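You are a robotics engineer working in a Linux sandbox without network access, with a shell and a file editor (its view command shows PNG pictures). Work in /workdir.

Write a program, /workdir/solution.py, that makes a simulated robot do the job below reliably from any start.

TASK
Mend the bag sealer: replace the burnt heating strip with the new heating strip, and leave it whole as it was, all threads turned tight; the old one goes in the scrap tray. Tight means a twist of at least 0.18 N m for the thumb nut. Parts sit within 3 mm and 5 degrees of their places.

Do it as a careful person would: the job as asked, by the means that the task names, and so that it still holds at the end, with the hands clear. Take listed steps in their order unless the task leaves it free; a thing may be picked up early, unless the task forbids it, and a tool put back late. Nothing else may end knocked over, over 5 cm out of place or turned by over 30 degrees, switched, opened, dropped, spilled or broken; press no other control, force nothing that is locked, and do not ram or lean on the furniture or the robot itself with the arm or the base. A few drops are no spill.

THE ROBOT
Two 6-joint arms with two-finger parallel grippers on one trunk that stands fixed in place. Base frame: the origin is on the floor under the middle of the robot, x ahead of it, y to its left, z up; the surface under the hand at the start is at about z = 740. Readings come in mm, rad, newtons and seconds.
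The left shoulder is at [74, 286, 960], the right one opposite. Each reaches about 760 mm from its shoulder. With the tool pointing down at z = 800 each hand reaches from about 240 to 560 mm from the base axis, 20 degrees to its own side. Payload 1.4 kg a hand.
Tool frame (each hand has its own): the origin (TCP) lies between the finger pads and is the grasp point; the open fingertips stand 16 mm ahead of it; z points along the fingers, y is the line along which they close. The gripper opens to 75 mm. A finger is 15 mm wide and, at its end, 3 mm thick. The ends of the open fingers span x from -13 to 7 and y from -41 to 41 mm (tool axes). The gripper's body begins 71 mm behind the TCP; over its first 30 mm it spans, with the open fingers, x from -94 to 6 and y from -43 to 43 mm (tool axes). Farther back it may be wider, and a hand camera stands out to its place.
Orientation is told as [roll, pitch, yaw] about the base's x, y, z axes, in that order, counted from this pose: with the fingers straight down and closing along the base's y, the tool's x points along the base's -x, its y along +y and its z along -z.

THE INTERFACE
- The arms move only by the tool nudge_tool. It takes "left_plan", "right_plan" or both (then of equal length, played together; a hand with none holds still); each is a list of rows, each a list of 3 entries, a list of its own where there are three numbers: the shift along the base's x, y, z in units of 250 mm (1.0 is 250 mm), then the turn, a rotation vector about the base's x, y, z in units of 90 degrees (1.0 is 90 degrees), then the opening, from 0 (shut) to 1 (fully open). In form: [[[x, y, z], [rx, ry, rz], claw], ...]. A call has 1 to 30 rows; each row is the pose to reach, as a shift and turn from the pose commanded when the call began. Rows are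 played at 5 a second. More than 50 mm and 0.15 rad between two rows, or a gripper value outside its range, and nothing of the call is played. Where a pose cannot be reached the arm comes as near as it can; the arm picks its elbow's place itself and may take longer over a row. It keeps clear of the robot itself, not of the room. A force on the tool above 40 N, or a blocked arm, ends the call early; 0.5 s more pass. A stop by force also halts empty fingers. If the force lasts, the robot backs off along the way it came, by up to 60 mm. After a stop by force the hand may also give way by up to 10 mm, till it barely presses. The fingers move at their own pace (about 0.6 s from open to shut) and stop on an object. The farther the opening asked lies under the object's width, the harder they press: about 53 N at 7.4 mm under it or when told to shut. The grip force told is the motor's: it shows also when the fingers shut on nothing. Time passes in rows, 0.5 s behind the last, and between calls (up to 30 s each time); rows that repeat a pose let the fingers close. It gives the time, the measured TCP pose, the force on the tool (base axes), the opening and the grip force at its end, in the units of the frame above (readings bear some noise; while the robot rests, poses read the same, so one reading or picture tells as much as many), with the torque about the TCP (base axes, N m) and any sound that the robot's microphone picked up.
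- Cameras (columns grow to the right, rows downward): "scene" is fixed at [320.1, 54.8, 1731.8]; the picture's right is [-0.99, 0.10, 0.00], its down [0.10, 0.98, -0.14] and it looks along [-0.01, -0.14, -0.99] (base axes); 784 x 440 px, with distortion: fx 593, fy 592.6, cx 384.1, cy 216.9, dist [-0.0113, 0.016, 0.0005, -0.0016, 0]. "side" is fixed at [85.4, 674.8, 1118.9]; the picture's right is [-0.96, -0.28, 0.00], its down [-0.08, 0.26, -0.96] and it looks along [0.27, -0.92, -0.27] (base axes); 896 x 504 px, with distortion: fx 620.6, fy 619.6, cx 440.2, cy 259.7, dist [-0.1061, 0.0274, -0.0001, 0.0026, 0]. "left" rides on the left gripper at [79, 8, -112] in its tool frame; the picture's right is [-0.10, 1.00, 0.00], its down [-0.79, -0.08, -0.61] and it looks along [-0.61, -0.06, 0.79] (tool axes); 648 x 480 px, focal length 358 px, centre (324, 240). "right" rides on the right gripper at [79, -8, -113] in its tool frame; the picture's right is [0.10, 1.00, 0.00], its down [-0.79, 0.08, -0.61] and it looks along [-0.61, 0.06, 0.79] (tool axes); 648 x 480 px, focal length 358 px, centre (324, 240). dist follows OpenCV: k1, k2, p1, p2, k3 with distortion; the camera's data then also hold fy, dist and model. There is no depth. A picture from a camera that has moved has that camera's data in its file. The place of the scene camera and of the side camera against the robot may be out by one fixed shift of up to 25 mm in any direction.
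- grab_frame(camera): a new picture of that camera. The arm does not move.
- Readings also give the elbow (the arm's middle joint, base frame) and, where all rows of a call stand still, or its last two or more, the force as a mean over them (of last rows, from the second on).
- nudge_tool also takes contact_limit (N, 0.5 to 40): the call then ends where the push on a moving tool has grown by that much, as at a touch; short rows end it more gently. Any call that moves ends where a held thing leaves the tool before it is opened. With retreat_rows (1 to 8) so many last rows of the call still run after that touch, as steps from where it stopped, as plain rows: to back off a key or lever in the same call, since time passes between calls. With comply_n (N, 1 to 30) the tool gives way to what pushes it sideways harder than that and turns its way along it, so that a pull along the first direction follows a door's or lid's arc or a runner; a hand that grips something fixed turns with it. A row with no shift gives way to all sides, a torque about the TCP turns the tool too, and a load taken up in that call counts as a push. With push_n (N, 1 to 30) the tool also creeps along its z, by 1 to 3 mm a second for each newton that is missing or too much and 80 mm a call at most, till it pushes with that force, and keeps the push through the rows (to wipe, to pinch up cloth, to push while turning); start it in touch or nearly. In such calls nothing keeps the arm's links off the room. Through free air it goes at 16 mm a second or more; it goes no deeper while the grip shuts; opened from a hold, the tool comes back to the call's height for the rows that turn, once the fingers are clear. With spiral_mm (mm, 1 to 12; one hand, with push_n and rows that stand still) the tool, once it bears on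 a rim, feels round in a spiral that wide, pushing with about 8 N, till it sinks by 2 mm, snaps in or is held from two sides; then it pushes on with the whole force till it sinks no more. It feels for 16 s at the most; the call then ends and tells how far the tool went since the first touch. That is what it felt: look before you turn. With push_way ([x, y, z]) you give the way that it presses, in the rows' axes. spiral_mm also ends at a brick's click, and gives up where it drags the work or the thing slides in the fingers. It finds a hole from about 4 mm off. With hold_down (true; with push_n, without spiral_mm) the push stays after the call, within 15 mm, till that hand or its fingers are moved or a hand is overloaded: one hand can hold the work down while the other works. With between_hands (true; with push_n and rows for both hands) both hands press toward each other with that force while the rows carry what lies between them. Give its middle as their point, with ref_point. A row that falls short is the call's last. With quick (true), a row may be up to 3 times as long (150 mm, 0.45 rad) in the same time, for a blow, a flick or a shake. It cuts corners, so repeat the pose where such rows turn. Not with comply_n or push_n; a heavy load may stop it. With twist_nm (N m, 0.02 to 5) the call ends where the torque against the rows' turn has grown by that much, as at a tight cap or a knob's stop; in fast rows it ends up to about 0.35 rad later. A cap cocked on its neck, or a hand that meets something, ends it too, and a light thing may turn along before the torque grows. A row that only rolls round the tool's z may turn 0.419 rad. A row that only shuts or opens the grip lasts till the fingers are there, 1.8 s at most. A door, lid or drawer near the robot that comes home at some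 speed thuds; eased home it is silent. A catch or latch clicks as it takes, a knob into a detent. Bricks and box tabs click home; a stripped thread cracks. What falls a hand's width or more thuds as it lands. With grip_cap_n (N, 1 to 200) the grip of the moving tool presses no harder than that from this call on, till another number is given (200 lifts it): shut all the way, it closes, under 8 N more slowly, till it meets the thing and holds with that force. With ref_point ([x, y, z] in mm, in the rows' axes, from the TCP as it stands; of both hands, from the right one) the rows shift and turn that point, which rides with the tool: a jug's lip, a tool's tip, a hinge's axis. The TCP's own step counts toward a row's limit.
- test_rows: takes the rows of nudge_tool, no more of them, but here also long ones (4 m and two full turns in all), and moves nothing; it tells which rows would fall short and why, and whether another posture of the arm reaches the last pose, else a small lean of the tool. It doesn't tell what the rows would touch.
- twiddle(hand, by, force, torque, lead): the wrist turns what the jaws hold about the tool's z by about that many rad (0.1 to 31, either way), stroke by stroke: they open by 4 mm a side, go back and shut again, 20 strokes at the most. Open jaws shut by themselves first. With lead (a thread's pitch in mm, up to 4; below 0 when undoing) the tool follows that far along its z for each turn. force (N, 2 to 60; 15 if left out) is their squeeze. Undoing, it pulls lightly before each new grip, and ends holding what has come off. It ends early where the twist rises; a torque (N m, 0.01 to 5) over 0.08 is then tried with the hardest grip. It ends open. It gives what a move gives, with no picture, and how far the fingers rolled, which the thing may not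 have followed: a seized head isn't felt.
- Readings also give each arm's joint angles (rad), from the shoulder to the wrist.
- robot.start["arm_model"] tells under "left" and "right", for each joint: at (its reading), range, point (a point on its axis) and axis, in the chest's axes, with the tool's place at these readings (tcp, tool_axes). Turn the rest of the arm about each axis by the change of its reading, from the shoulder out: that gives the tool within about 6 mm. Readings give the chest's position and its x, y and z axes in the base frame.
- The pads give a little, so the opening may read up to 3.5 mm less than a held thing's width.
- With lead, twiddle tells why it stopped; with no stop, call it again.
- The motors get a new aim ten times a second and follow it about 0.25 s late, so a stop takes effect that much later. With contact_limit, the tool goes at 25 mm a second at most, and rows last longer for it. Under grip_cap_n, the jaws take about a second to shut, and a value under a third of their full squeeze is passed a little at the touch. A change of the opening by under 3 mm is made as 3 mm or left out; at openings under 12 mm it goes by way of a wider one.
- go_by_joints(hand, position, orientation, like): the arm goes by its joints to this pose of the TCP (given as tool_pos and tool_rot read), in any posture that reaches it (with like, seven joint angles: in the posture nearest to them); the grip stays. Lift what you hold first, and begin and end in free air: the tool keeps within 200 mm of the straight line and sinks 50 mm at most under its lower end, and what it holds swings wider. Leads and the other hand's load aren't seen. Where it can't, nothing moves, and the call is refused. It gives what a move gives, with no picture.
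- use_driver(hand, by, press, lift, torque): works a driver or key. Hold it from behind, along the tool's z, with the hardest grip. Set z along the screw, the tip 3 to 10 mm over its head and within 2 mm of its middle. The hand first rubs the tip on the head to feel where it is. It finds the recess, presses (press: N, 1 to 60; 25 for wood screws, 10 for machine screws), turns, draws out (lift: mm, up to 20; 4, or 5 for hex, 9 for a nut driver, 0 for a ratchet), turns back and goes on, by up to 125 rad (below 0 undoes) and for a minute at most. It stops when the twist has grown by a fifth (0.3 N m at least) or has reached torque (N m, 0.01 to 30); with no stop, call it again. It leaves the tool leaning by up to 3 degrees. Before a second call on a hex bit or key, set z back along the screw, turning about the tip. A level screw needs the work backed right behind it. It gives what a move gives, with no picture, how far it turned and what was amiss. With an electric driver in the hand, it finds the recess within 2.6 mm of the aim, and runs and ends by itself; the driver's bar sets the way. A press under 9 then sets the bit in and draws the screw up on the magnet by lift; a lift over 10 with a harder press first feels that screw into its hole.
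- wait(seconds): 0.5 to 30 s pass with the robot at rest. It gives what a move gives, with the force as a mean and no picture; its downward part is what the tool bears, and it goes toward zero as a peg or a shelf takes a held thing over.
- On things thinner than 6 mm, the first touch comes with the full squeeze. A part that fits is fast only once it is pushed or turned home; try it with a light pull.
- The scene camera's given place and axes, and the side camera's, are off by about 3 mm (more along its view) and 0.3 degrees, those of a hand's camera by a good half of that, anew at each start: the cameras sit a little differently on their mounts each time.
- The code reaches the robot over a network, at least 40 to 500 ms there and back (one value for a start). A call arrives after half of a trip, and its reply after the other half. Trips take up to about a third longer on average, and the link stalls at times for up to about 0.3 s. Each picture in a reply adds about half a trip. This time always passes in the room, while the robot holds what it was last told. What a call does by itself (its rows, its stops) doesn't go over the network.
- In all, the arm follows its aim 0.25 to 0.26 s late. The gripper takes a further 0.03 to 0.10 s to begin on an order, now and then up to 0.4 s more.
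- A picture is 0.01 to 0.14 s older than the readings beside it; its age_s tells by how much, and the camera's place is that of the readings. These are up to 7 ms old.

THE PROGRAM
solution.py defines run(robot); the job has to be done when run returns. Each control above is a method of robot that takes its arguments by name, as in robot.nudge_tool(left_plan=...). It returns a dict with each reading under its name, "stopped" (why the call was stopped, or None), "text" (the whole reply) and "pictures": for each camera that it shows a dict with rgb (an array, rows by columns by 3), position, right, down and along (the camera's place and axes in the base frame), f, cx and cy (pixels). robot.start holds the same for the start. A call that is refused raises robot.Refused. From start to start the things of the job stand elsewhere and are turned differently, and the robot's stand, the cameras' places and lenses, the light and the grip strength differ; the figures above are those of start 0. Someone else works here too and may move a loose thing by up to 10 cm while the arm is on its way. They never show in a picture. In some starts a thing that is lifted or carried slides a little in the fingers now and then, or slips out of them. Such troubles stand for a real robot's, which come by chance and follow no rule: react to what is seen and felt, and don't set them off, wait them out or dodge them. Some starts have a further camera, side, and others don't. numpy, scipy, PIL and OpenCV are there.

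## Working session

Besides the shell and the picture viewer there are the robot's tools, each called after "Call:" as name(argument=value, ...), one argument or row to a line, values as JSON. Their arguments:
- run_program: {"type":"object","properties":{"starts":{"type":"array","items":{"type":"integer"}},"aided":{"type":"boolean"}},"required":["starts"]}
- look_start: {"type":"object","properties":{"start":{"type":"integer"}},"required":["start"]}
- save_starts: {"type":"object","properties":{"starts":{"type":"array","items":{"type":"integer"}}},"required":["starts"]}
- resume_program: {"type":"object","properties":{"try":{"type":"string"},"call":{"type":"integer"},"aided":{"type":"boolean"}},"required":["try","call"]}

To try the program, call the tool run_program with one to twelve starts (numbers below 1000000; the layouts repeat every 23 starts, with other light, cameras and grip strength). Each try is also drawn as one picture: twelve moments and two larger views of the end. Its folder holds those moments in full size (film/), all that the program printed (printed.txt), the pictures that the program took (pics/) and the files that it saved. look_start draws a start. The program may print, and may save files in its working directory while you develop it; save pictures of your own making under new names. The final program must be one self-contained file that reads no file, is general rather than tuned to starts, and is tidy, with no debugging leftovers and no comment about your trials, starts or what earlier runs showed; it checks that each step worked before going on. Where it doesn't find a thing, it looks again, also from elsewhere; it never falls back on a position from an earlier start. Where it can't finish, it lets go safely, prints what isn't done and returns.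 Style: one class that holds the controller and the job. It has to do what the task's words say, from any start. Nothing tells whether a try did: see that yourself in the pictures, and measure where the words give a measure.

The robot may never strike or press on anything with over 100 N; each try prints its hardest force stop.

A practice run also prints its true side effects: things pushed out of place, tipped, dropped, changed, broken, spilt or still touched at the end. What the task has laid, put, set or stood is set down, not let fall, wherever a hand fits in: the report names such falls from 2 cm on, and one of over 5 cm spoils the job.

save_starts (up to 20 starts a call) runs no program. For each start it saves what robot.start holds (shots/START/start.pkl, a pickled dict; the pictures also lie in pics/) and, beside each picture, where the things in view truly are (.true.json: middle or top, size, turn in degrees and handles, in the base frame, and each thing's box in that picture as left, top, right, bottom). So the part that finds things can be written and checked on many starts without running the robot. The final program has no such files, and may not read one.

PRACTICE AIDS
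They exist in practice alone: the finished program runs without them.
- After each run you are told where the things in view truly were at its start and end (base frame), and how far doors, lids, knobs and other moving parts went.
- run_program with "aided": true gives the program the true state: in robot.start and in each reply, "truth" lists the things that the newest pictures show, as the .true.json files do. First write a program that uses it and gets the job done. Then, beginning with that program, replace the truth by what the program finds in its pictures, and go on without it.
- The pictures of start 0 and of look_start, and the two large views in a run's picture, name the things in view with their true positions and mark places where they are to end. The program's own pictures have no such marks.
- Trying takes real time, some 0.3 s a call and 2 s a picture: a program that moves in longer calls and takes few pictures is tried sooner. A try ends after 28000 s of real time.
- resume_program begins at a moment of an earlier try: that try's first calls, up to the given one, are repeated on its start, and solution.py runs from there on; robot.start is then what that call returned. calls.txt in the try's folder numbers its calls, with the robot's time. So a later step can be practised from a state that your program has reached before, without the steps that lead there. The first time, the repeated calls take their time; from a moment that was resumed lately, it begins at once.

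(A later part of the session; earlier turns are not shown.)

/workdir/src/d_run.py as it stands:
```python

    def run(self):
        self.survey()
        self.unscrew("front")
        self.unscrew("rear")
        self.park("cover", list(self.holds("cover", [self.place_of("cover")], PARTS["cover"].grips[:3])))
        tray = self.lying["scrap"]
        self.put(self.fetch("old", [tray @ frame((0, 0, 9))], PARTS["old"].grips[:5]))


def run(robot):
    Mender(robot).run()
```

```bash
cd /workdir && cut -c1-250 runs/012_start4/log.txt | head -70
```

```text
   0.0 #0 > survey
   2.7 #1   nudge l n10 d[-21.7 297.7 -32.6] r[-0.2  0.2 23. ]  -> [229.9, 400.0, 990.5] F[-0.5, 0.5, 0.7] M[-0.01, 0.02, 0.0] w74.9 0N 
   2.7 #2   locate 1 finger_model span 4 share 0.48 chg [ 0.94  1.72 -0.42  0.    0.   -0.  ] sd [0.07 0.04 0.18 0.01 0.01 0.01]
   5.0 #3   nudge r n7 d[ -65.4 -197.1   -8.3] r[0.1 0.1 0. ]  -> [236.9, -340.9, 991.1] F[0.0, 0.1, 0.3] M[0.0, 0.03, 0.0] w74.9 0N 
   5.0 #4   locate 2 finger_model span 4 share 0.46 chg [-1.81 -0.13 -0.3   0.    0.   -0.  ] sd [0.08 0.04 0.19 0.01 0.01 0.01]
   5.0 #5   locate 3 sealer_model span 10 share 0.92 chg [-2.7   0.97 -6.03 -0.05 -0.03 -1.5 ] sd [0.44 0.36 1.92 0.24 0.29 0.1 ]
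   9.2 #6   nudge l n12 d[ 192.6 -296.3  -61.4] r[ -0.9 -15.7 -51. ]  -> [423.9, 104.7, 930.0] F[0.1, 0.4, -0.2] M[-0.01, 0.0, 0.0] w74.9 0N 
   9.2 #7 > see_sealer
   9.2 #7   locate 4 sealer_model span 32 share 0.92 chg [-3.11 -9.77  0.84  0.75  1.04 -2.34] sd [0.15 0.32 0.45 0.13 0.11 0.08]
   9.2 #7    belief [ 0.3   0.07  0.16 -0.55 -1.57 -1.26  0.    0.    0.    0.    0.    0.  ] [451.81 -15.45  82.13] resid [-0.03  0.09  0.18  0.03  0.05 -0.02]
  12.6 #8   nudge l n6 d[ 37.9 -16.3 -24.8] r[ -0.8   0.4 -36. ]  -> [461.5, 87.5, 906.0] F[-2.2, 0.8, -1.0] M[-0.05, 0.0, -0.02] w74.9 0N 
  12.6 #9 > see_sealer
  12.6 #9   locate 5 sealer_model span 32 share 0.94 chg [ 1.36 -1.29 -0.81  0.19  0.36  0.07] sd [0.18 0.13 0.38 0.18 0.28 0.13]
  12.6 #9    belief [-0.47 -0.17  0.44 -0.66 -2.03 -2.28  0.    0.    0.    0.    0.    0.  ] [450.33 -18.78  82.47] resid [ 0.46 -0.31  0.03  0.18  0.13  0.04]
  17.6 #10   nudge l n13 d[-229.1  310.7   86.4] r[ 4.7 16.5 84.6]  -> [233.6, 398.8, 990.0] F[0.3, 0.5, -0.1] M[0.01, -0.03, 0.03] w74.9 0N 
  20.1 #11   nudge r n9 d[170.3 201.3 -62. ] r[  3.9 -14.6  24.8]  -> [406.8, -138.7, 930.8] F[-1.2, -0.6, -0.3] M[0.01, 0.0, 0.02] w74.9 0N 
  20.1 #12 > see_sealer
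  20.1 #12   locate 6 sealer_model span 32 share 0.93 chg [ 5.45  3.82  0.67  0.98 -2.65  0.03] sd [0.21 0.27 0.45 0.15 0.12 0.07]
  20.1 #12    belief [-0.97 -0.14  0.4  -0.7  -2.12 -2.77  0.58  0.17 -0.26  0.64  2.7  -0.15] [448.71 -22.36  82.49] resid [-0.03  0.01  0.48  0.02 -0.13  0.05]
  23.4 #13   nudge r n6 d[ 26.5  11.5 -26.5] r[ 2.  -0.8 34.4]  -> [433.1, -127.2, 903.8] F[0.0, 0.0, 0.1] M[0.03, -0.03, 0.0] w74.9 0N 
  23.4 #14 > see_sealer
  23.4 #14   locate 7 sealer_model span 32 share 0.92 chg [-1.05 -0.12 -0.95  0.1  -0.18 -0.15] sd [0.16 0.06 0.26 0.12 0.07 0.03]
  23.4 #14    belief [-1.15 -0.16  0.43 -0.71 -2.12 -2.82  0.66 -0.13  0.03  0.65  2.85 -0.05] [447.74 -23.59  82.36] resid [-0.42 -0.17 -0.2   0.05 -0.06 -0.07]
  29.2 #15   nudge r n14 d[-192.1 -207.2   86.3] r[ -6.9  15.1 -59.3]  -> [242.3, -335.1, 988.5] F[0.7, -0.5, 0.4] M[-0.01, -0.02, 0.04] w74.9 0N 
  29.2 #16   locate 8 sealer_model span 10 share 0.94 chg [-2.79  0.96 -6.04 -0.06 -0.03 -1.5 ] sd [0.43 0.36 1.88 0.24 0.29 0.1 ]
  29.2 #16   locate 9 new_strip_model span 6 share 0.77 chg [-0.71 -1.2   0.03  0.01 -0.    0.1 ] sd [0.33 0.21 0.49 0.1  0.1  0.1 ]
  29.2 #16   locate 10 new_strip_model span 6 share 0.47 chg [-1.81  0.63  0.01 -0.    0.    0.43] sd [0.78 0.16 0.5  0.1  0.1  0.12]
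  29.2 #16   locate 11 new_strip_model span 6 share 0.61 chg [-3.21  0.65  0.    0.   -0.    0.44] sd [0.41 0.16 0.5  0.1  0.1  0.12]
  29.2 #16    shift [10.99 -4.92  6.04] mount [-0.94 -1.72  0.42] [1.81 0.13 0.3 ] {'spares': '[248. -56. 744.] [ 0.  0. 90.]', 'scrap': '[344. 264. 744.] [  0.   0. 178.]', 'new': '[241.2 -83.2 753. ] [ 0.   0.  88.1]'}
  29.2 #16 CHECKPOINT survey 16
  29.2 #16 > unscrew front
  29.2 #16 > plan_turning front
  29.2 #16    plan left lean 15.0 -97.06 40.45
  29.2 #16 > way_to_park front
  29.2 #16    spot left [360.  80. 754.] [  0.    0.  -36.3] cpu 0.06
  29.2 #16 > approach front
  36.4 #17   nudge l n13 d[ 227.8 -309.4 -112.9] r[  0.1 -15.1 -50.9]  -> [460.2, 89.4, 879.2] F[-0.5, 1.2, 0.7] M[-0.03, 0.02, -0.03] w48.0 0N 
  36.4 #18 > see_sealer
  36.4 #18   locate 12 sealer_model span 8 share 0.92 chg [-1.35  0.14 -0.16 -0.23  0.1  -0.14] sd [0.09 0.19 0.27 0.1  0.07 0.05]
  36.4 #18    belief [-0.92 -0.13  0.36 -0.56 -2.04 -2.52  0.81 -0.09 -0.01  0.63  2.91  0.23] [447.71 -22.62  82.22] resid [-0.47  0.2  -0.01 -0.12  0.06 -0.08]
  37.9 #19   nudge l n2 d[  1.   -1.2 -11.3] r[ 0.1 -0.  -0.3]  -> [461.7, 88.8, 869.0] F[0.1, 0.1, -0.4] M[-0.02, 0.03, 0.0] w37.9 0N 
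  39.9 #20   nudge l n7 d[ -0.5  -0.6 -20.1] r[-0.  -0.1  0. ] {'contact_limit': 8.0} -> [462.2, 86.8, 850.3] F[-0.6, -0.6, 0.4] M[-0.01, 0.05, 0.01] w37.9 0N 
  42.0 #21   nudge l n7 d[ 2.1  0.5 -1.3] r[ -1.4  -1.9 -68.2] {'quick': True} -> [464.2, 88.3, 847.8] F[0.9, -0.7, 1.1] M[0.02, 0.06, -0.02] w37.9 0N 
  44.6 #22   nudge l n10 d[-5.  -2.9  1.2] r[  2.1   4.  137.4] {'quick': True} -> [459.2, 85.4, 847.3] F[-0.9, 1.0, 2.2] M[0.1, 0.15, -0.04] w24.5 51N 
  47.3 #23   nudge l n10 d[5.1 1.9 2. ] r[  -2.2   -3.6 -136.9] {'quick': True} -> [463.8, 87.3, 850.2] F[-0.7, -0.3, -0.3] M[0.0, 0.0, -0.01] w37.4 0N 
  49.9 #24   nudge l n10 d[-4.6 -1.9 -0.9] r[  2.2   3.5 137.3] {'quick': True} -> [460.1, 86.7, 850.5] F[0.7, 1.7, 2.1] M[-0.14, -0.13, -0.01] w23.8 50N 
  52.6 #25   nudge l n10 d[ 4.2  0.6 -0.9] r[  -2.    -3.6 -137.5] {'quick': True} -> [463.0, 85.6, 848.6] F[0.3, 0.2, 0.0] M[0.0, 0.0, 0.0] w36.7 0N 
  55.2 #26   nudge l n10 d[-3.8 -0.2  1. ] r[  2.1   3.6 137.3] {'quick': True} -> [460.6, 87.3, 848.6] F[-1.5, 1.2, 0.2] M[-0.16, -0.27, -0.05] w24.2 50N 
  57.9 #27   nudge l n10 d[ 3.7 -0.   1.3] r[  -2.4   -3.4 -137.4] {'quick': True} -> [463.0, 85.7, 850.0] F[-0.6, 0.1, 0.0] M[0.0, 0.0, 0.01] w37.2 0N 
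  60.5 #28   nudge l n10 d[-3.8 -0.3 -0.1] r[  2.4   3.4 137.3] {'quick': True} -> [460.6, 86.9, 850.8] F[0.0, -0.8, 0.3] M[0.24, 0.11, 0.02] w24.0 50N 
  63.2 #29   nudge l n10 d[ 3.7  0.4 -0.6] r[  -2.3   -3.7 -137.1] {'quick': True} -> [462.7, 85.2, 849.7] F[0.1, 0.1, 0.1] M[-0.02, -0.03, -0.04] w37.0 0N 
  65.8 #30   nudge l n10 d[-3.5  0.2  0.5] r[  2.5   3.4 137.4] {'quick': True} -> [460.2, 86.8, 848.4] F[-1.2, 1.0, -0.8] M[-0.26, -0.28, -0.01] w24.2 50N 
  68.5 #31   nudge l n10 d[4.1 0.5 2.1] r[  -2.6   -3.4 -137.7] {'quick': True} -> [463.7, 86.1, 852.3] F[0.1, -0.5, 0.9] M[-0.02, -0.01, 0.02] w37.2 0N 
  71.1 #32   nudge l n10 d[-4.5 -0.7 -1.8] r[  2.3   3.9 137.5] {'quick': True} -> [460.0, 87.2, 851.9] F[-1.6, 2.9, 1.5] M[-0.11, -0.19, -0.03] w24.2 50N 
  73.8 #33   nudge l n10 d[ 4.3  0.1 -1.1] r[  -2.3   -3.9 -137.4] {'quick': True} -> [463.6, 85.3, 849.5] F[-0.5, 0.4, 0.0] M[0.0, -0.01, 0.02] w37.2 0N 
  76.5 #34   nudge l n10 d[-4.4  0.1  1.3] r[  2.3   3.6 137.2] {'quick': True} -> [460.8, 87.6, 850.1] F[-0.8, -0.3, -0.5] M[0.09, 0.01, -0.06] w23.8 50N 
  79.1 #35   nudge l n10 d[ 3.5 -0.3  1. ] r[  -2.    -3.3 -136.8] {'quick': True} -> [463.0, 85.8, 852.5] F[1.5, -0.5, -0.8] M[0.02, 0.02, 0.02] w36.7 0N 
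  81.8 #36   nudge l n10 d[-3.8 -0.4 -1.4] r[  1.9   3.3 136.8] {'quick': True} -> [459.6, 86.4, 851.9] F[-1.5, 1.0, -0.4] M[0.02, -0.16, -0.02] w24.5 51N 
  84.4 #37   nudge l n10 d[ 4.7  0.9 -0.5] r[  -2.4   -3.7 -137. ] {'quick': True} -> [463.4, 86.6, 849.6] F[-2.6, 0.1, -0.4] M[0.01, -0.04, 0.04] w37.4 0N 
  87.1 #38   nudge l n10 d[-4.2 -1.2  1.8] r[  2.5   3.6 137.2] {'quick': True} -> [460.1, 86.8, 850.0] F[-2.3, 1.4, 0.1] M[-0.24, -0.27, -0.02] w23.8 50N 
  89.7 #39   nudge l n10 d[4.2 0.5 1.7] r[  -2.9   -3.8 -137.4] {'quick': True} -> [463.1, 85.2, 852.9] F[-0.3, 0.3, -0.6] M[0.01, 0.02, 0.02] w36.7 0N 
  92.4 #40   nudge l n10 d[-3.9  0.2 -1.2] r[  2.9   4.1 137.3] {'quick': True} -> [460.8, 87.6, 852.9] F[0.1, 0.2, 0.1] M[0.14, 0.13, 0.0] w24.2 50N 
  95.0 #41   nudge l n10 d[ 3.5 -0.3 -0.9] r[  -2.2   -3.7 -137.1] {'quick': True} -> [463.1, 85.6, 851.7] F[-0.5, 0.2, 0.8] M[0.0, -0.02, -0.01] w37.2 0N 
  97.7 #42   nudge l n10 d[-3.9 -0.2  0.3] r[  2.1   3.6 137. ] {'quick': True} -> [459.8, 87.1, 852.1] F[-1.0, 1.5, -0.4] M[-0.03, 0.0, 0.0] w24.0 50N 
 100.3 #43   nudge l n10 d[4.5 0.2 0.2] r[  -2.5   -4.2 -137. ] {'quick': True} -> [463.3, 85.6, 852.8] F[-1.3, 0.4, -0.2] M[0.02, 0.0, 0.01] w37.0 0N 
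 103.0 #44   nudge l n10 d[-4.1 -0.2 -0.5] r[  2.3   4.2 136.9] {'quick': True} -> [460.3, 87.5, 852.5] F[0.4, 1.2, 2.9] M[0.02, 0.02, 0.0] w24.0 50N 
 105.7 #45   nudge l n10 d[ 4.  -0.2  0.2] r[  -2.2   -3.5 -136.9] {'quick': True} -> [463.9, 85.3, 852.0] F[1.5, -1.3, -0.3] M[-0.01, -0.01, 0.05] w37.2 0N 
 108.3 #46   nudge l n10 d[-4.7  0.1  0.6] r[  2.1   3.6 137. ] {'quick': True} -> [460.0, 87.2, 851.8] F[0.1, 1.4, 0.5] M[0.04, 0.09, 0.0] w24.2 50N 
 111.0 #47   nudge l n10 d[4.3 0.1 1.2] r[  -2.    -3.5 -137.4] {'quick': True} -> [462.4, 84.4, 853.8] F[0.4, -0.4, 0.0] M[-0.03, 0.0, -0.03] w37.2 0N 
 113.7 #48   nudge l n10 d[-3.2  1.  -0.9] r[  2.4   3.3 137.6] {'quick': True} -> [460.3, 87.6, 853.7] F[0.0, 0.0, 2.2] M[0.01, -0.08, -0.03] w24.0 50N 
```

```bash
cd /workdir && cat build.sh && wc -l src/*
```

```text
#!/bin/bash
# build.sh [final | extra.py]
cd /workdir
cat src/a_vision.py src/b_arm.py src/c_job.py src/d_run.py > solution.py
if [ "$1" != final ]; then cat src/z_dev.py $1 >> solution.py; fi
python -m py_compile solution.py
  393 src/a_vision.py
   78 src/b_arm.py
  512 src/c_job.py
   12 src/d_run.py
   67 src/z_dev.py
 1062 total
```

```bash
cd /workdir && cat src/c_job.py
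```

```text
# ---------------------------------------------------------------- the job

def part(title, model, pattern, half, depth, seat, grips):
    """half: half its length and width; depth: its height; seat: its place on the sealer."""
    xs = np.linspace(half[1] - half[0], half[0] - half[1], 12 if half[0] > 20 else 1)
    return SimpleNamespace(title=title, model=model, pattern=pattern, half=half, depth=depth, seat=frame(seat),
                           grips=grips, round=half[0] == half[1],
                           hull=box((-half[0], half[0]), (-half[1], half[1]), (-depth, 0)),
                           balls=np.array([(x, 0, -depth / 2, half[1]) for x in xs]))


def bar_grips(depth):
    """Ways to hold a bar near its hole at -x, the best first. Only level ones can set it on the studs."""
    ways = [(lean, 0) for lean in (0, 10, -10, 20, 30)] + [(0, side * tilt) for tilt in (10, 15, 20, 24) for side in (1, -1)]
    return [hand_pose((40 - STUD_X, 0, 2 - depth + 0.12 * abs(tilt)), 0, lean, tilt) for lean, tilt in ways]


NUT_GRIPS = [hand_pose((0, 0, -10.5), 0, lean) for lean in (15, 10, 20, 25, 5, 30, 0, 35)]
PARTS = dict(
    old=part("burnt strip", old_strip_model, PATTERNS["old"], (118, 7), 9, (0, 0, 9), bar_grips(9)),
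    new=part("new strip", new_strip_model, PATTERNS["new"], (118, 7), 9, (0, 0, 9), bar_grips(9)),
    cover=part("strip cover", cover_model, PATTERNS["cover"], (123, 12), 11, (0, 0, 12), bar_grips(11)),
    rear=part("rear nut", nut_model, PATTERNS["nut"], (13, 13), 14, (-STUD_X, 0, 26), NUT_GRIPS),
    front=part("front nut", nut_model, PATTERNS["nut"], (13, 13), 14, (STUD_X, 0, 26), NUT_GRIPS))
HOME = {"left": hand_pose((230, 400, 975), 0.4), "right": hand_pose((235, -340, 975), 0)}
HOVER = 28.0


class Setback(Exception):
    """A step went wrong and can be tried again."""


class Mender:
    """The controller and the job."""

    def __init__(self, robot):
        self.robot, self.state = robot, robot.start
        self.opening = dict(left=75.0, right=75.0)
        self.camera = {hand: inv(self.reading(hand)) @ make_view(robot.start["pictures"][hand]).pose for hand in SIDE}
        self.mount = {hand: np.zeros(3) for hand in SIDE}    # how far each hand's camera sits from its given place
        self.shift = np.zeros(3)                             # the same for the scene camera
        # Each arm's joint offsets, then the sealer's x, y and yaw, with their covariance.
        self.belief = np.zeros(15)
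        self.doubt = np.diag(np.r_[np.tile([1.2, 1.5, 1.8, 2.5, 1.5, 3.0], 2) * DEG, 25, 25, DEG] ** 2)
        self.lying = {}                                      # poses of the trays and of the loose parts
        self.fitted = {"old": 0.0, "cover": 0.0, "rear": 0.0, "front": 0.0}    # each one's height over its seat
        self.held = None
        self.overview = None

    # ------------------------------------------------------------ where the hands and the things are

    def reading(self, hand):
        return frame(self.state[f"{hand}_tool_pos"], Rotation.from_euler("xyz", self.state[f"{hand}_tool_rot"]).as_matrix() @ DOWN)

    def bent(self, hand, reading, belief=None):
        first = 0 if hand == "left" else 6
        return bend(hand, reading, (self.belief if belief is None else belief)[first:first + 6])

    def tool(self, hand):
        reading = self.reading(hand)
        return self.bent(hand, reading) @ reading

    def as_read(self, hand, pose):
        return inv(self.bent(hand, inv(self.bent(hand, pose)) @ pose)) @ pose

    def sealer(self, belief=None):
        x, y, yaw = (self.belief if belief is None else belief)[12:]
        return flat((x, y, TABLE + RAIL), yaw)

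    def place_of(self, name):
        return raised(self.sealer() @ PARTS[name].seat, self.fitted[name]) if name in self.fitted else self.lying[name]

    def blocks(self, but=()):
        """What stands in the way, apart from the things named."""
        sealer, loose = self.sealer(), [name for name in [*self.fitted, *self.lying] if name in PARTS and name not in but]
        blocks = [(np.eye(4), (0, -900, 0), (1000, 900, TABLE - 2)), (sealer, (-188, -43, -RAIL), (132, 43, -2)),
                  (sealer, (-110, 0, -65), (60, 54, -25)), (sealer, (-194, -32, 0), (-152, 32, 50)),
                  (sealer @ frame((-172, 0, 37), turn([0, 40 * DEG, 0])), (-340, -26, -24), (0, 26, 26))]
        return blocks + [(self.place_of(name), PARTS[name].hull[0], PARTS[name].hull[-1]) for name in loose]

    def room(self, hand, pose, opening, blocks):
        """How far the arm keeps from the things at a pose; far below 0 if it can't get there."""
        reading = self.as_read(hand, pose)
        if not linkage(hand, reading)[2] or gap(arm_balls(hand, reading, opening)[:-4], BODY) < 0:
            return -99.0
        return gap(arm_balls(hand, pose, opening), blocks)

    # ------------------------------------------------------------ moving

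    def play(self, hand, poses, openings=None, **options):
        """Take a hand through poses, five a second. Returns why the robot stopped, if it did."""
        openings = np.broadcast_to(self.opening[hand] if openings is None else openings, len(poses))
        self.opening[hand] = float(openings[-1])
        for first in range(0, len(poses), 22):
            now, rows = self.reading(hand), []
            for pose, opening in zip(poses[first:first + 22], openings[first:]):
                aim = self.as_read(hand, pose)
                rows.append([((aim[:3, 3] - now[:3, 3]) / 250).tolist(),
                             (turn_of(aim[:3, :3] @ now[:3, :3].T) / (90 * DEG)).tolist(), float(opening) / 75])
            self.state = self.robot.nudge_tool(**{f"{hand}_plan": rows}, **options)
            if self.state["stopped"]:
                break
        self.check_grip()
        return self.state["stopped"]

    def check_grip(self):
        if self.held and self.state[f"{self.held.hand}_grip_width"] < 2 * PARTS[self.held.name].half[1] - 6.5:
            name, self.held = self.held.name, None
            raise Setback(f"the {PARTS[name].title} slipped out of the fingers")

    def go(self, hand, pose, opening=None, step=35.0, **options):
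        return self.play(hand, between(self.tool(hand), pose, step) + [pose], opening, **options)

    def off(self, hand, pose):
        """From the fingertips to where they would be at a pose."""
        return at(pose, TIP) - at(self.tool(hand), TIP)

    def settle(self, hand, pose, within, opening=None, step=12.0):
        for _ in range(4):
            self.go(hand, pose, opening, step)
            if np.linalg.norm(self.off(hand, pose)[:2]) < within:
                break

    def set_fingers(self, hand, opening):
        self.play(hand, [self.tool(hand)] * 3, opening)

    def aloft(self, hand, pose):
        """The pose lifted over the sealer, and drawn in as far as the arm needs for that."""
        pose = raised(pose, max(0, TABLE + RAIL + 65 - at(pose, TIP)[2]))
        inward = np.array([60, 300 * SIDE[hand], pose[2, 3]]) - pose[:3, 3]
        ways = [frame(inward * k / np.linalg.norm(inward)) @ pose for k in range(0, 120, 10)]
        return next((way for way in ways if linkage(hand, self.as_read(hand, way))[2]), pose)

    def travel(self, hand, goal, opening=None):
        """Take a hand through free air by the shortest way that has room."""
        other = "left" if hand == "right" else "right"
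        if goal is not HOME[hand] and np.linalg.norm(self.off(other, HOME[other])) > 30:
            self.travel(other, HOME[other])
        now, held = self.tool(hand), self.held if self.held and self.held.hand == hand else None
        blocks = self.blocks()
        width = 2 * PARTS[held.name].half[1] if held else max(self.opening[hand], opening or 0)

        def room(pose):
            least = self.room(hand, pose, width, blocks)
            if held:
                balls = PARTS[held.name].balls.copy()
                balls[:, :3] = at(pose @ held.pose, balls[:, :3])
                least = min(least, gap(balls, blocks + BODY) + 4)
            return least

        hubs = [hand_pose((x, y * SIDE[hand], 930), yaw) for x, y in ((310, 150), (300, 300), (330, 0))
                for yaw in (-0.5 * SIDE[hand], yaw_of(goal) + np.pi)]
        up, over = self.aloft(hand, now), self.aloft(hand, goal)
        routes = [[goal], [up, goal], [over, goal], [up, over, goal]] + [[up, hub, over, goal] for hub in hubs]
        needed, best = min(14, room(now) - 2, room(goal) - 2), (-np.inf, None)
        for route in routes:
            poses = [pose for start, end in zip([now] + route, route) for pose in between(start, end)]
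            least = min(room(pose) for start, end in zip([now] + route, route) for pose in between(start, end, 15))
            best = max(best, (least, poses), key=lambda entry: entry[0])
            if least >= max(needed, 0):
                break
        if best[0] < -3:
            raise Setback(f"no free way for the {hand} hand")
        if self.play(hand, best[1] + [goal], opening) or np.linalg.norm(self.off(hand, goal)) > 20:
            raise Setback(f"the {hand} arm was stopped on its way")

    def lower(self, hand, pose, limit=8.0):
        """Go down to a pose, gently. Returns how far above it the hand came to rest."""
        for firmness in (limit, limit + 6):
            stopped = self.go(hand, pose, step=4.0, contact_limit=firmness)
            if not stopped or self.off(hand, pose)[2] > -3:
                break
        return -self.off(hand, pose)[2]

    # ------------------------------------------------------------ seeing

    def look(self, hand):
        view = make_view(self.robot.grab_frame(camera=hand)["pictures"][hand])
        view.hand, view.reading = hand, view.pose @ inv(self.camera[hand])
        self.aim_view(view)
        view.blind |= shade(view, [at(view.tool, hull) for hull in finger_hulls(self.state[f"{hand}_grip_width"])], 3)
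        return view

    def aim_view(self, view):
        view.tool = self.bent(view.hand, view.reading) @ view.reading
        view.pose = view.tool @ frame(self.mount[view.hand]) @ self.camera[view.hand]

    def find_mount(self, hand):
        """Measure how the hand's camera sits, by where it sees the open fingertips."""
        view = make_view(self.robot.grab_frame(camera=hand)["pictures"][hand])
        view.pose = self.camera[hand]
        found = locate(view, finger_model(self.state[f"{hand}_grip_width"]), np.eye(4), (2, 2, 2, 0.01, 0.01, 0.01), span=4)
        if found.share > 0.3:
            self.mount[hand] = -found.pose[:3, 3]

    def sealer_edges(self):
        bar = next((name for name in ("cover", "new", "old") if name in self.fitted), None)
        return sealer_model(bar, {end: 26 + self.fitted[name] if name in self.fitted else None
                                  for end, name in ((-1, "rear"), (1, "front"))})

    def see_sealer(self, view, span=8):
        """Find the sealer in a hand's view and learn the arm's offsets from it. Returns its pose as that view has it."""
        guess, hand = self.sealer(), view.hand
        about = np.array([np.clip(at(inv(guess), view.tool[:3, 3])[0], -STUD_X, STUD_X), 0, 0])
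        found = locate(view, self.sealer_edges(), guess, (15, 15, 6, 3, 3, 4), about, span, span // 5)
        if found.share < 0.6:
            if span < 30:
                return self.see_sealer(view, 32)
            raise Setback("the sealer isn't where it was")
        as_read = inv(self.bent(hand, view.reading)) @ found.pose

        def miss(belief):
            seen = self.bent(hand, view.reading, belief) @ as_read
            return twist(frame(-about) @ inv(self.sealer(belief)) @ seen @ frame(about))

        now = miss(self.belief)
        slopes = np.column_stack([(miss(self.belief + 1e-5 * e) - now) / 1e-5 for e in np.eye(15)])
        noise = found.doubt + np.diag(np.r_[0.6, 0.6, 0.8, np.full(3, 0.25 * DEG)] ** 2)
        self.doubt += np.diag(np.r_[np.full(12, 0.03 * DEG), 0.2, 0.2, 0.05 * DEG] ** 2)
        if now @ np.linalg.solve(slopes @ self.doubt @ slopes.T + noise, now) > 30:
            self.doubt[12:, 12:] += np.diag([20, 20, 5 * DEG]) ** 2
        gain = self.doubt @ slopes.T @ np.linalg.inv(slopes @ self.doubt @ slopes.T + noise)
        self.belief -= gain @ now
        self.doubt -= gain @ slopes @ self.doubt
        self.aim_view(view)
        return self.bent(hand, view.reading) @ as_read

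    def see_part(self, view, name, guess):
        """Find a part that lies near the guess, by the end that is under the hand."""
        thing = PARTS[name]
        about = (0, 0, 0) if thing.round else (-90, 0, 0)
        for span in (8, 30):
            found = locate(view, thing.model, guess, (15, 15, 2.5, 0.6, 0.6, 0.01 if thing.round else 5),
                           about, span, 0 if thing.round else span // 4)
            if found.share > 0.6:
                return found.pose
        raise Setback(f"the {thing.title} isn't where it was")

    def see_held(self, view):
        """Measure how the part sits in the fingers, and hide it from what else is sought in the view."""
        thing = PARTS[self.held.name]
        guess = view.tool @ self.held.pose
        spread = (2, 0.6, 1.0, 1.5, 3, 0.01) if thing.round else (4, 0.6, 2, 2, 4, 0.8)
        found = locate(view, thing.model, guess, spread, at(inv(self.held.pose), TIP), 0 if thing.round else 8)
        if found.share < 0.45:
            raise Setback(f"the {thing.title} sits askew in the fingers")
        self.held.pose = inv(view.tool) @ found.pose
        view.blind |= shade(view, [at(found.pose, drum(0, 13, (-14, 0)) if thing.round else thing.hull)])

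    def look_over(self):
        """With both hands out of the way, take the scene camera's view of the table."""
        for hand in SIDE:
            if np.linalg.norm(self.off(hand, HOME[hand])) > 30:
                self.travel(hand, HOME[hand])
        view = make_view(self.robot.grab_frame(camera="scene")["pictures"]["scene"])
        view.pose[:3, 3] += self.shift
        for hand in SIDE:
            view.blind |= shade(view, [ball[:3] + box(*[(-ball[3], ball[3])] * 3) for ball in arm_balls(hand, self.tool(hand), 75)])
        self.overview = view

    def spot_sealer(self):
        """The sealer's pose in the scene camera's view."""
        places = search(self.overview, PATTERNS["sealer"], TABLE + RAIL, (450, -100), (200, 280), np.arange(0, 360, 4) * DEG)
        tries = [locate(self.overview, self.sealer_edges(), place, (10, 10, 12, 0.3, 0.3, 3), span=10, swing=3) for place in places[:1]]
        if not tries or tries[0].share < 0.4:
            raise Setback("the sealer isn't to be seen")
        return tries[0].pose

    def spot_tray(self, name):
        places = search(self.overview, PATTERNS[name], TABLE + 12, (370, 0), (230, 420), np.arange(0, 180, 2) * DEG)
        if places:
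            self.lying[name] = raised(places[0], -8)

    def floor_at(self, point):
        """The height of what a loose part lies on there."""
        trays = [self.lying[name] for name in ("spares", "scrap") if name in self.lying]
        return TABLE + 4 * any(np.all(abs(at(inv(tray), point)[:2]) < (160, 55)) for tray in trays)

    def spot_part(self, name):
        """Find a loose part in the scene camera's view."""
        thing, view = PARTS[name], SimpleNamespace(**vars(self.overview))
        others = [other for other in [*self.fitted, *self.lying] if other in PARTS and other != name]
        view.blind = view.blind | shade(view, [at(self.place_of(other), PARTS[other].hull) for other in others], 0)
        places = search(view, thing.pattern, TABLE + 2 + thing.depth, (380, -30), (230, 430),
                        [0] if thing.round else np.arange(0, 180, 2) * DEG)
        tries = [locate(view, thing.model, raised(place, self.floor_at(place[:3, 3]) - TABLE - 2),
                        (5, 5, 0.5, 0.1, 0.1, 2), span=6, swing=0 if thing.round else 2) for place in places]
        best = max(tries, key=lambda found: found.share, default=None)
        if not best or best.share < 0.35:
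            raise Setback(f"the {thing.title} isn't to be seen")
        self.lying[name] = flat(best.pose[:3, 3], yaw_of(best.pose))

    def survey(self):
        """Find the things, and learn how the cameras and the arms are off."""
        for hand in SIDE:
            self.play(hand, between(self.tool(hand), HOME[hand]) + [HOME[hand]], 75)
            self.find_mount(hand)
        self.look_over()
        seen = self.spot_sealer()
        self.belief[12:] = *seen[:2, 3], yaw_of(seen)
        for hand, name in (("left", "front"), ("right", "rear")):
            for height, swing, inward in ((70, 0, 30), (45, 35, 0)):
                nut = self.place_of(name)[:3, 3]
                yaw = np.arctan2(nut[1] - 300 * SIDE[hand], nut[0] - 60)
                ways = (hand_pose(nut + height * UP - back * turn([0, 0, yaw])[:, 0], yaw - swing * DEG * SIDE[hand], 15)
                        for back in range(inward, 200, 10))
                self.travel(hand, next(way for way in ways if self.room(hand, way, 75, self.blocks()) > 15))
                self.see_sealer(self.look(hand), 32)
        self.look_over()
        self.shift = self.sealer()[:3, 3] - self.spot_sealer()[:3, 3]
        self.overview.pose[:3, 3] += self.shift
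        self.spot_tray("spares")
        self.spot_tray("scrap")
        self.spot_part("new")

    # ------------------------------------------------------------ planning

    def way_to_hold(self, hand, name, pose, grip):
        """Of the equal turns of a part at that pose, one in which the hand can hold it with that grip, or None."""
        thing, blocks = PARTS[name], self.blocks([name, "old", "new", "cover"] if pose[2, 3] > TABLE + RAIL else [name])
        ways = [pose @ flat((0, 0, 0), np.pi * k) for k in (0, 1)]
        if thing.round:
            yaw = np.arctan2(pose[1, 3] - 300 * SIDE[hand], pose[0, 3] - 60)
            ways = [flat(pose[:3, 3], yaw + k * DEG) for k in (0, 25, -25, 50, -50, 75, -75)]
        return next((way for way in ways if all(
            self.room(hand, raised(way @ grip, height), 2 * thing.half[1] + 12, blocks[1:]) > 4 for height in (0, HOVER))), None)

    def holds(self, name, poses, grips):
        """Each (hand, grip, pose) by which a part can be held at one of the poses."""
        for grip in grips:
            for hand in ("right", "left"):
                way = next((way for way in (self.way_to_hold(hand, name, pose, grip) for pose in poses) if way is not None), None)
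                if way is not None:
                    yield SimpleNamespace(hand=hand, grip=grip, pose=way)

    def free_spots(self, name, near):
        """Places on the bare table where a part can lie with room around it, the nearest first."""
        thing = PARTS[name]
        places, maps, seen = top_view(self.overview, TABLE, (390, -20), (240, 440), 5)
        bare = ((maps["table"] > 0.5) & seen & (places[..., 0] < 565)).astype(np.uint8)
        clear = cv2.distanceTransform(cv2.morphologyEx(bare, cv2.MORPH_CLOSE, np.ones((2, 2), np.uint8)), cv2.DIST_L2, 3) * 5
        yaws = [0] if thing.round else yaw_of(self.sealer()) + np.arange(-60, 61, 15) * DEG
        poses = np.array([flat(place + thing.depth * UP, yaw) for place in places[::3, ::3].reshape(-1, 3) for yaw in yaws])
        balls = np.tile(thing.balls, (len(poses), 1, 1))
        balls[..., :3] = thing.balls[:, :3] @ poses[:, :3, :3].transpose(0, 2, 1) + poses[:, None, :3, 3]
        cells = (balls[..., 1::-1] - places[0, 0, 1::-1]) / 5
        trays = [(self.lying[tray], (-160, -55, -4), (160, 55, 12)) for tray in ("spares", "scrap") if tray in self.lying]
        free = np.minimum(gap(balls, self.blocks([name])[1:] + trays + BODY), sample(clear, cells).min(1) - thing.half[1])
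        cost = np.linalg.norm(poses[:, :2, 3] - near[:2, 3], axis=1) - 4 * np.minimum(free, 35)
        return [poses[i] for i in np.argsort(cost) if free[i] > 12]

    def way_to_park(self, name, takes, then=None):
        """A free spot and the one of the ways to take the part that can put it there.

        then: ways to hold it, one of which must be able to take it from that spot.
        """
        for take in takes:
            for spot in self.free_spots(name, take.pose)[:1500:3]:
                way = self.way_to_hold(take.hand, name, spot, take.grip)
                if way is not None and (then is None or any(
                        self.way_to_hold(hold.hand, name, spot, hold.grip) is not None for hold in then)):
                    return take, way
        raise Setback(f"no place to put the {PARTS[name].title} down")

    def plan_turning(self, name):
        """The hand, the grip and the range of yaws with which a nut is best turned on its stud."""
        seat, blocks, best = self.sealer() @ PARTS[name].seat, self.blocks(PARTS), None
        for hand in SIDE:
            ahead = np.arctan2(seat[1, 3] - 300 * SIDE[hand], seat[0, 3] - 60)
            for rank, grip in enumerate(NUT_GRIPS):
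                def fits(yaw, height=0):
                    return self.room(hand, raised(flat(seat[:3, 3], yaw) @ grip, height), 38, blocks) > 8

                if not fits(ahead, HOVER):
                    continue
                low, high = (ahead + side * 5 * DEG * next(k for k in range(17) if k == 16 or not fits(ahead + side * (k + 1) * 5 * DEG, 4))
                             for side in (-1, 1))
                score = min(high - low, 2.4) - 0.1 * rank - 0.05 * np.hypot(*(seat[:2, 3] - (60, 300 * SIDE[hand]))) / 100
                if high - low > 0.6 and (not best or score > best.score):
                    spare = max(0, high - low - 2.4) / 2
                    best = SimpleNamespace(hand=hand, grip=grip, low=low + spare, high=high - spare, score=score,
                                           pose=flat(seat[:3, 3], ahead))
        if not best:
            raise Setback(f"no hand can turn the {PARTS[name].title}")
        return best

    # ------------------------------------------------------------ taking and putting

    def approach(self, name, take):
        """Bring the open fingers around a part, looking first. Returns the part's pose as the hand has it."""
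        thing, hand, pose = PARTS[name], take.hand, take.pose
        for _ in range(3):
            self.travel(hand, raised(pose @ take.grip, HOVER), 2 * thing.half[1] + 22)
            view = self.look(hand)
            if name in self.fitted:
                seen = raised(self.see_sealer(view) @ thing.seat, self.fitted[name])
            else:
                seen = self.see_part(view, name, pose)
                self.lying[name] = flat(seen[:3, 3], yaw_of(seen))
            turned = 0 if thing.round else wrap(2 * (yaw_of(seen) - yaw_of(pose))) / 2
            before, pose = pose, flat(seen[:3, 3], yaw_of(pose) + turned)
            if np.linalg.norm(at(pose @ take.grip, TIP) - at(before @ take.grip, TIP)) < 7 and abs(turned) < 4 * DEG:
                break
        if not thing.round:
            pose[2, 3] += (at(seen, at(inv(seen), at(pose @ take.grip, TIP)) * (1, 1, 0)) - pose[:3, 3])[2]
        self.settle(hand, raised(pose @ take.grip, thing.depth + 5), 1.5, 2 * thing.half[1] + 12)
        if self.lower(hand, pose @ take.grip) > 3.5:
            raise Setback(f"the fingers don't get around the {thing.title}")
        return pose

    def grasp(self, name, hand, pose):
        """Shut the fingers on a part that lies between them at that pose."""
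        self.set_fingers(hand, 0)
        if not -5 < self.state[f"{hand}_grip_width"] - 2 * PARTS[name].half[1] < 2.5:
            raise Setback(f"the fingers missed the {PARTS[name].title}")
        held = inv(self.tool(hand)) @ pose
        if not PARTS[name].round:
            held = frame((0, 0, 0), turn([0, 0, wrap(np.pi - yaw_of(held))])) @ held
        held[1, 3] -= at(held, at(inv(held), TIP) * (0 if PARTS[name].round else (1, 0, 1)))[1]
        self.held = SimpleNamespace(name=name, hand=hand, pose=held)

    def lift(self, height=HOVER):
        """Lift the held part clear of where it lay."""
        hand, name = self.held.hand, self.held.name
        self.lying[name] = self.place_of(name)
        self.fitted.pop(name, None)
        self.go(hand, raised(self.tool(hand), height), step=5.0)
        del self.lying[name]

    def put(self, pose):
        """Set the held part down at a pose."""
        hand, name = self.held.hand, self.held.name
        self.travel(hand, raised(pose @ inv(self.held.pose), HOVER))
        self.see_held(self.look(hand))
        goal = pose @ inv(self.held.pose)
        self.go(hand, raised(goal, 14), step=12.0)
        if self.lower(hand, raised(goal, -1.5), 5.0) > 8:
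            raise Setback(f"something is under the {PARTS[name].title}")
        self.lying[name] = pose
        self.let_go()

    def let_go(self):
        hand, thing, self.held = self.held.hand, PARTS[self.held.name], None
        self.set_fingers(hand, 2 * thing.half[1] + 10)
        self.go(hand, raised(self.tool(hand), HOVER), step=12.0)

    def fetch(self, name, goals, grips):
        """Take a part so that it can be brought to one of the goals; if need be, by way of a free spot.

        Returns that goal.
        """
        ends = list(self.holds(name, goals, grips))
        if not ends:
            raise Setback(f"no hand can bring the {PARTS[name].title} to its place")
        for _ in range(2):
            for end in ends:
                way = self.way_to_hold(end.hand, name, self.place_of(name), end.grip)
                if way is not None:
                    self.grasp(name, end.hand, self.approach(name, SimpleNamespace(hand=end.hand, grip=end.grip, pose=way)))
                    self.lift()
                    return end.pose
            self.park(name, ends)
        raise Setback(f"the {PARTS[name].title} can't be taken")

    def park(self, name, then):
        """Move a part to a free spot from which one of those ways to hold it can take it."""
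        take, spot = self.way_to_park(name, self.holds(name, [self.place_of(name)], PARTS[name].grips), then)
        self.grasp(name, take.hand, self.approach(name, take))
        self.lift()
        self.put(spot)

    # ------------------------------------------------------------ nuts

    def stroke(self, plan, point, start, end, squeeze):
        """Shut the fingers on a nut and turn it quickly from one yaw to another."""
        yaws = np.linspace(start, end, int(abs(end - start) / 0.38) + 2)
        poses = [flat(point, yaw) @ plan.grip for yaw in [start, *yaws, end]]
        self.play(plan.hand, poses, squeeze, quick=True)
        if self.state[f"{plan.hand}_grip_width"] < 20:
            raise Setback("the fingers missed the nut")

    def swing_back(self, plan, point, start, end):
        yaws = np.linspace(start, end, int(abs(end - start) / 0.38) + 2)
        self.play(plan.hand, [flat(point, yaw) @ plan.grip for yaw in [start, *yaws, end]], 37, quick=True)

    def unscrew(self, name):
        """Turn a nut off its stud and put it on the table."""
        plan = self.plan_turning(name)
        hand, thing = plan.hand, PARTS[name]
        _, spot = self.way_to_park(name, [plan])
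        point, yaw = self.approach(name, plan)[:3, 3], yaw_of(plan.pose)
        for _ in range(60):
            self.swing_back(plan, point, yaw, plan.low)
            yaw = plan.high
            self.stroke(plan, point, plan.low, yaw, 17)
            rise = min(PITCH * (plan.high - plan.low) / (2 * np.pi), 5.3 - self.fitted[name])
            self.fitted[name] += rise
            point = point + rise * UP
            if self.fitted[name] > 5.2:
                yaw = yaw_of(plan.pose)
                self.go(hand, flat(point, yaw) @ plan.grip)
                self.grasp(name, hand, flat(point, yaw))
                before = self.tool(hand)
                self.go(hand, raised(before, 12), step=2.0, contact_limit=9)
                if self.off(hand, before)[2] < -7:
                    self.lift(HOVER - 12)
                    return self.put(spot)
                self.held = None
                self.fitted[name] -= 0.5
        raise Setback(f"the {thing.title} doesn't come off")
```

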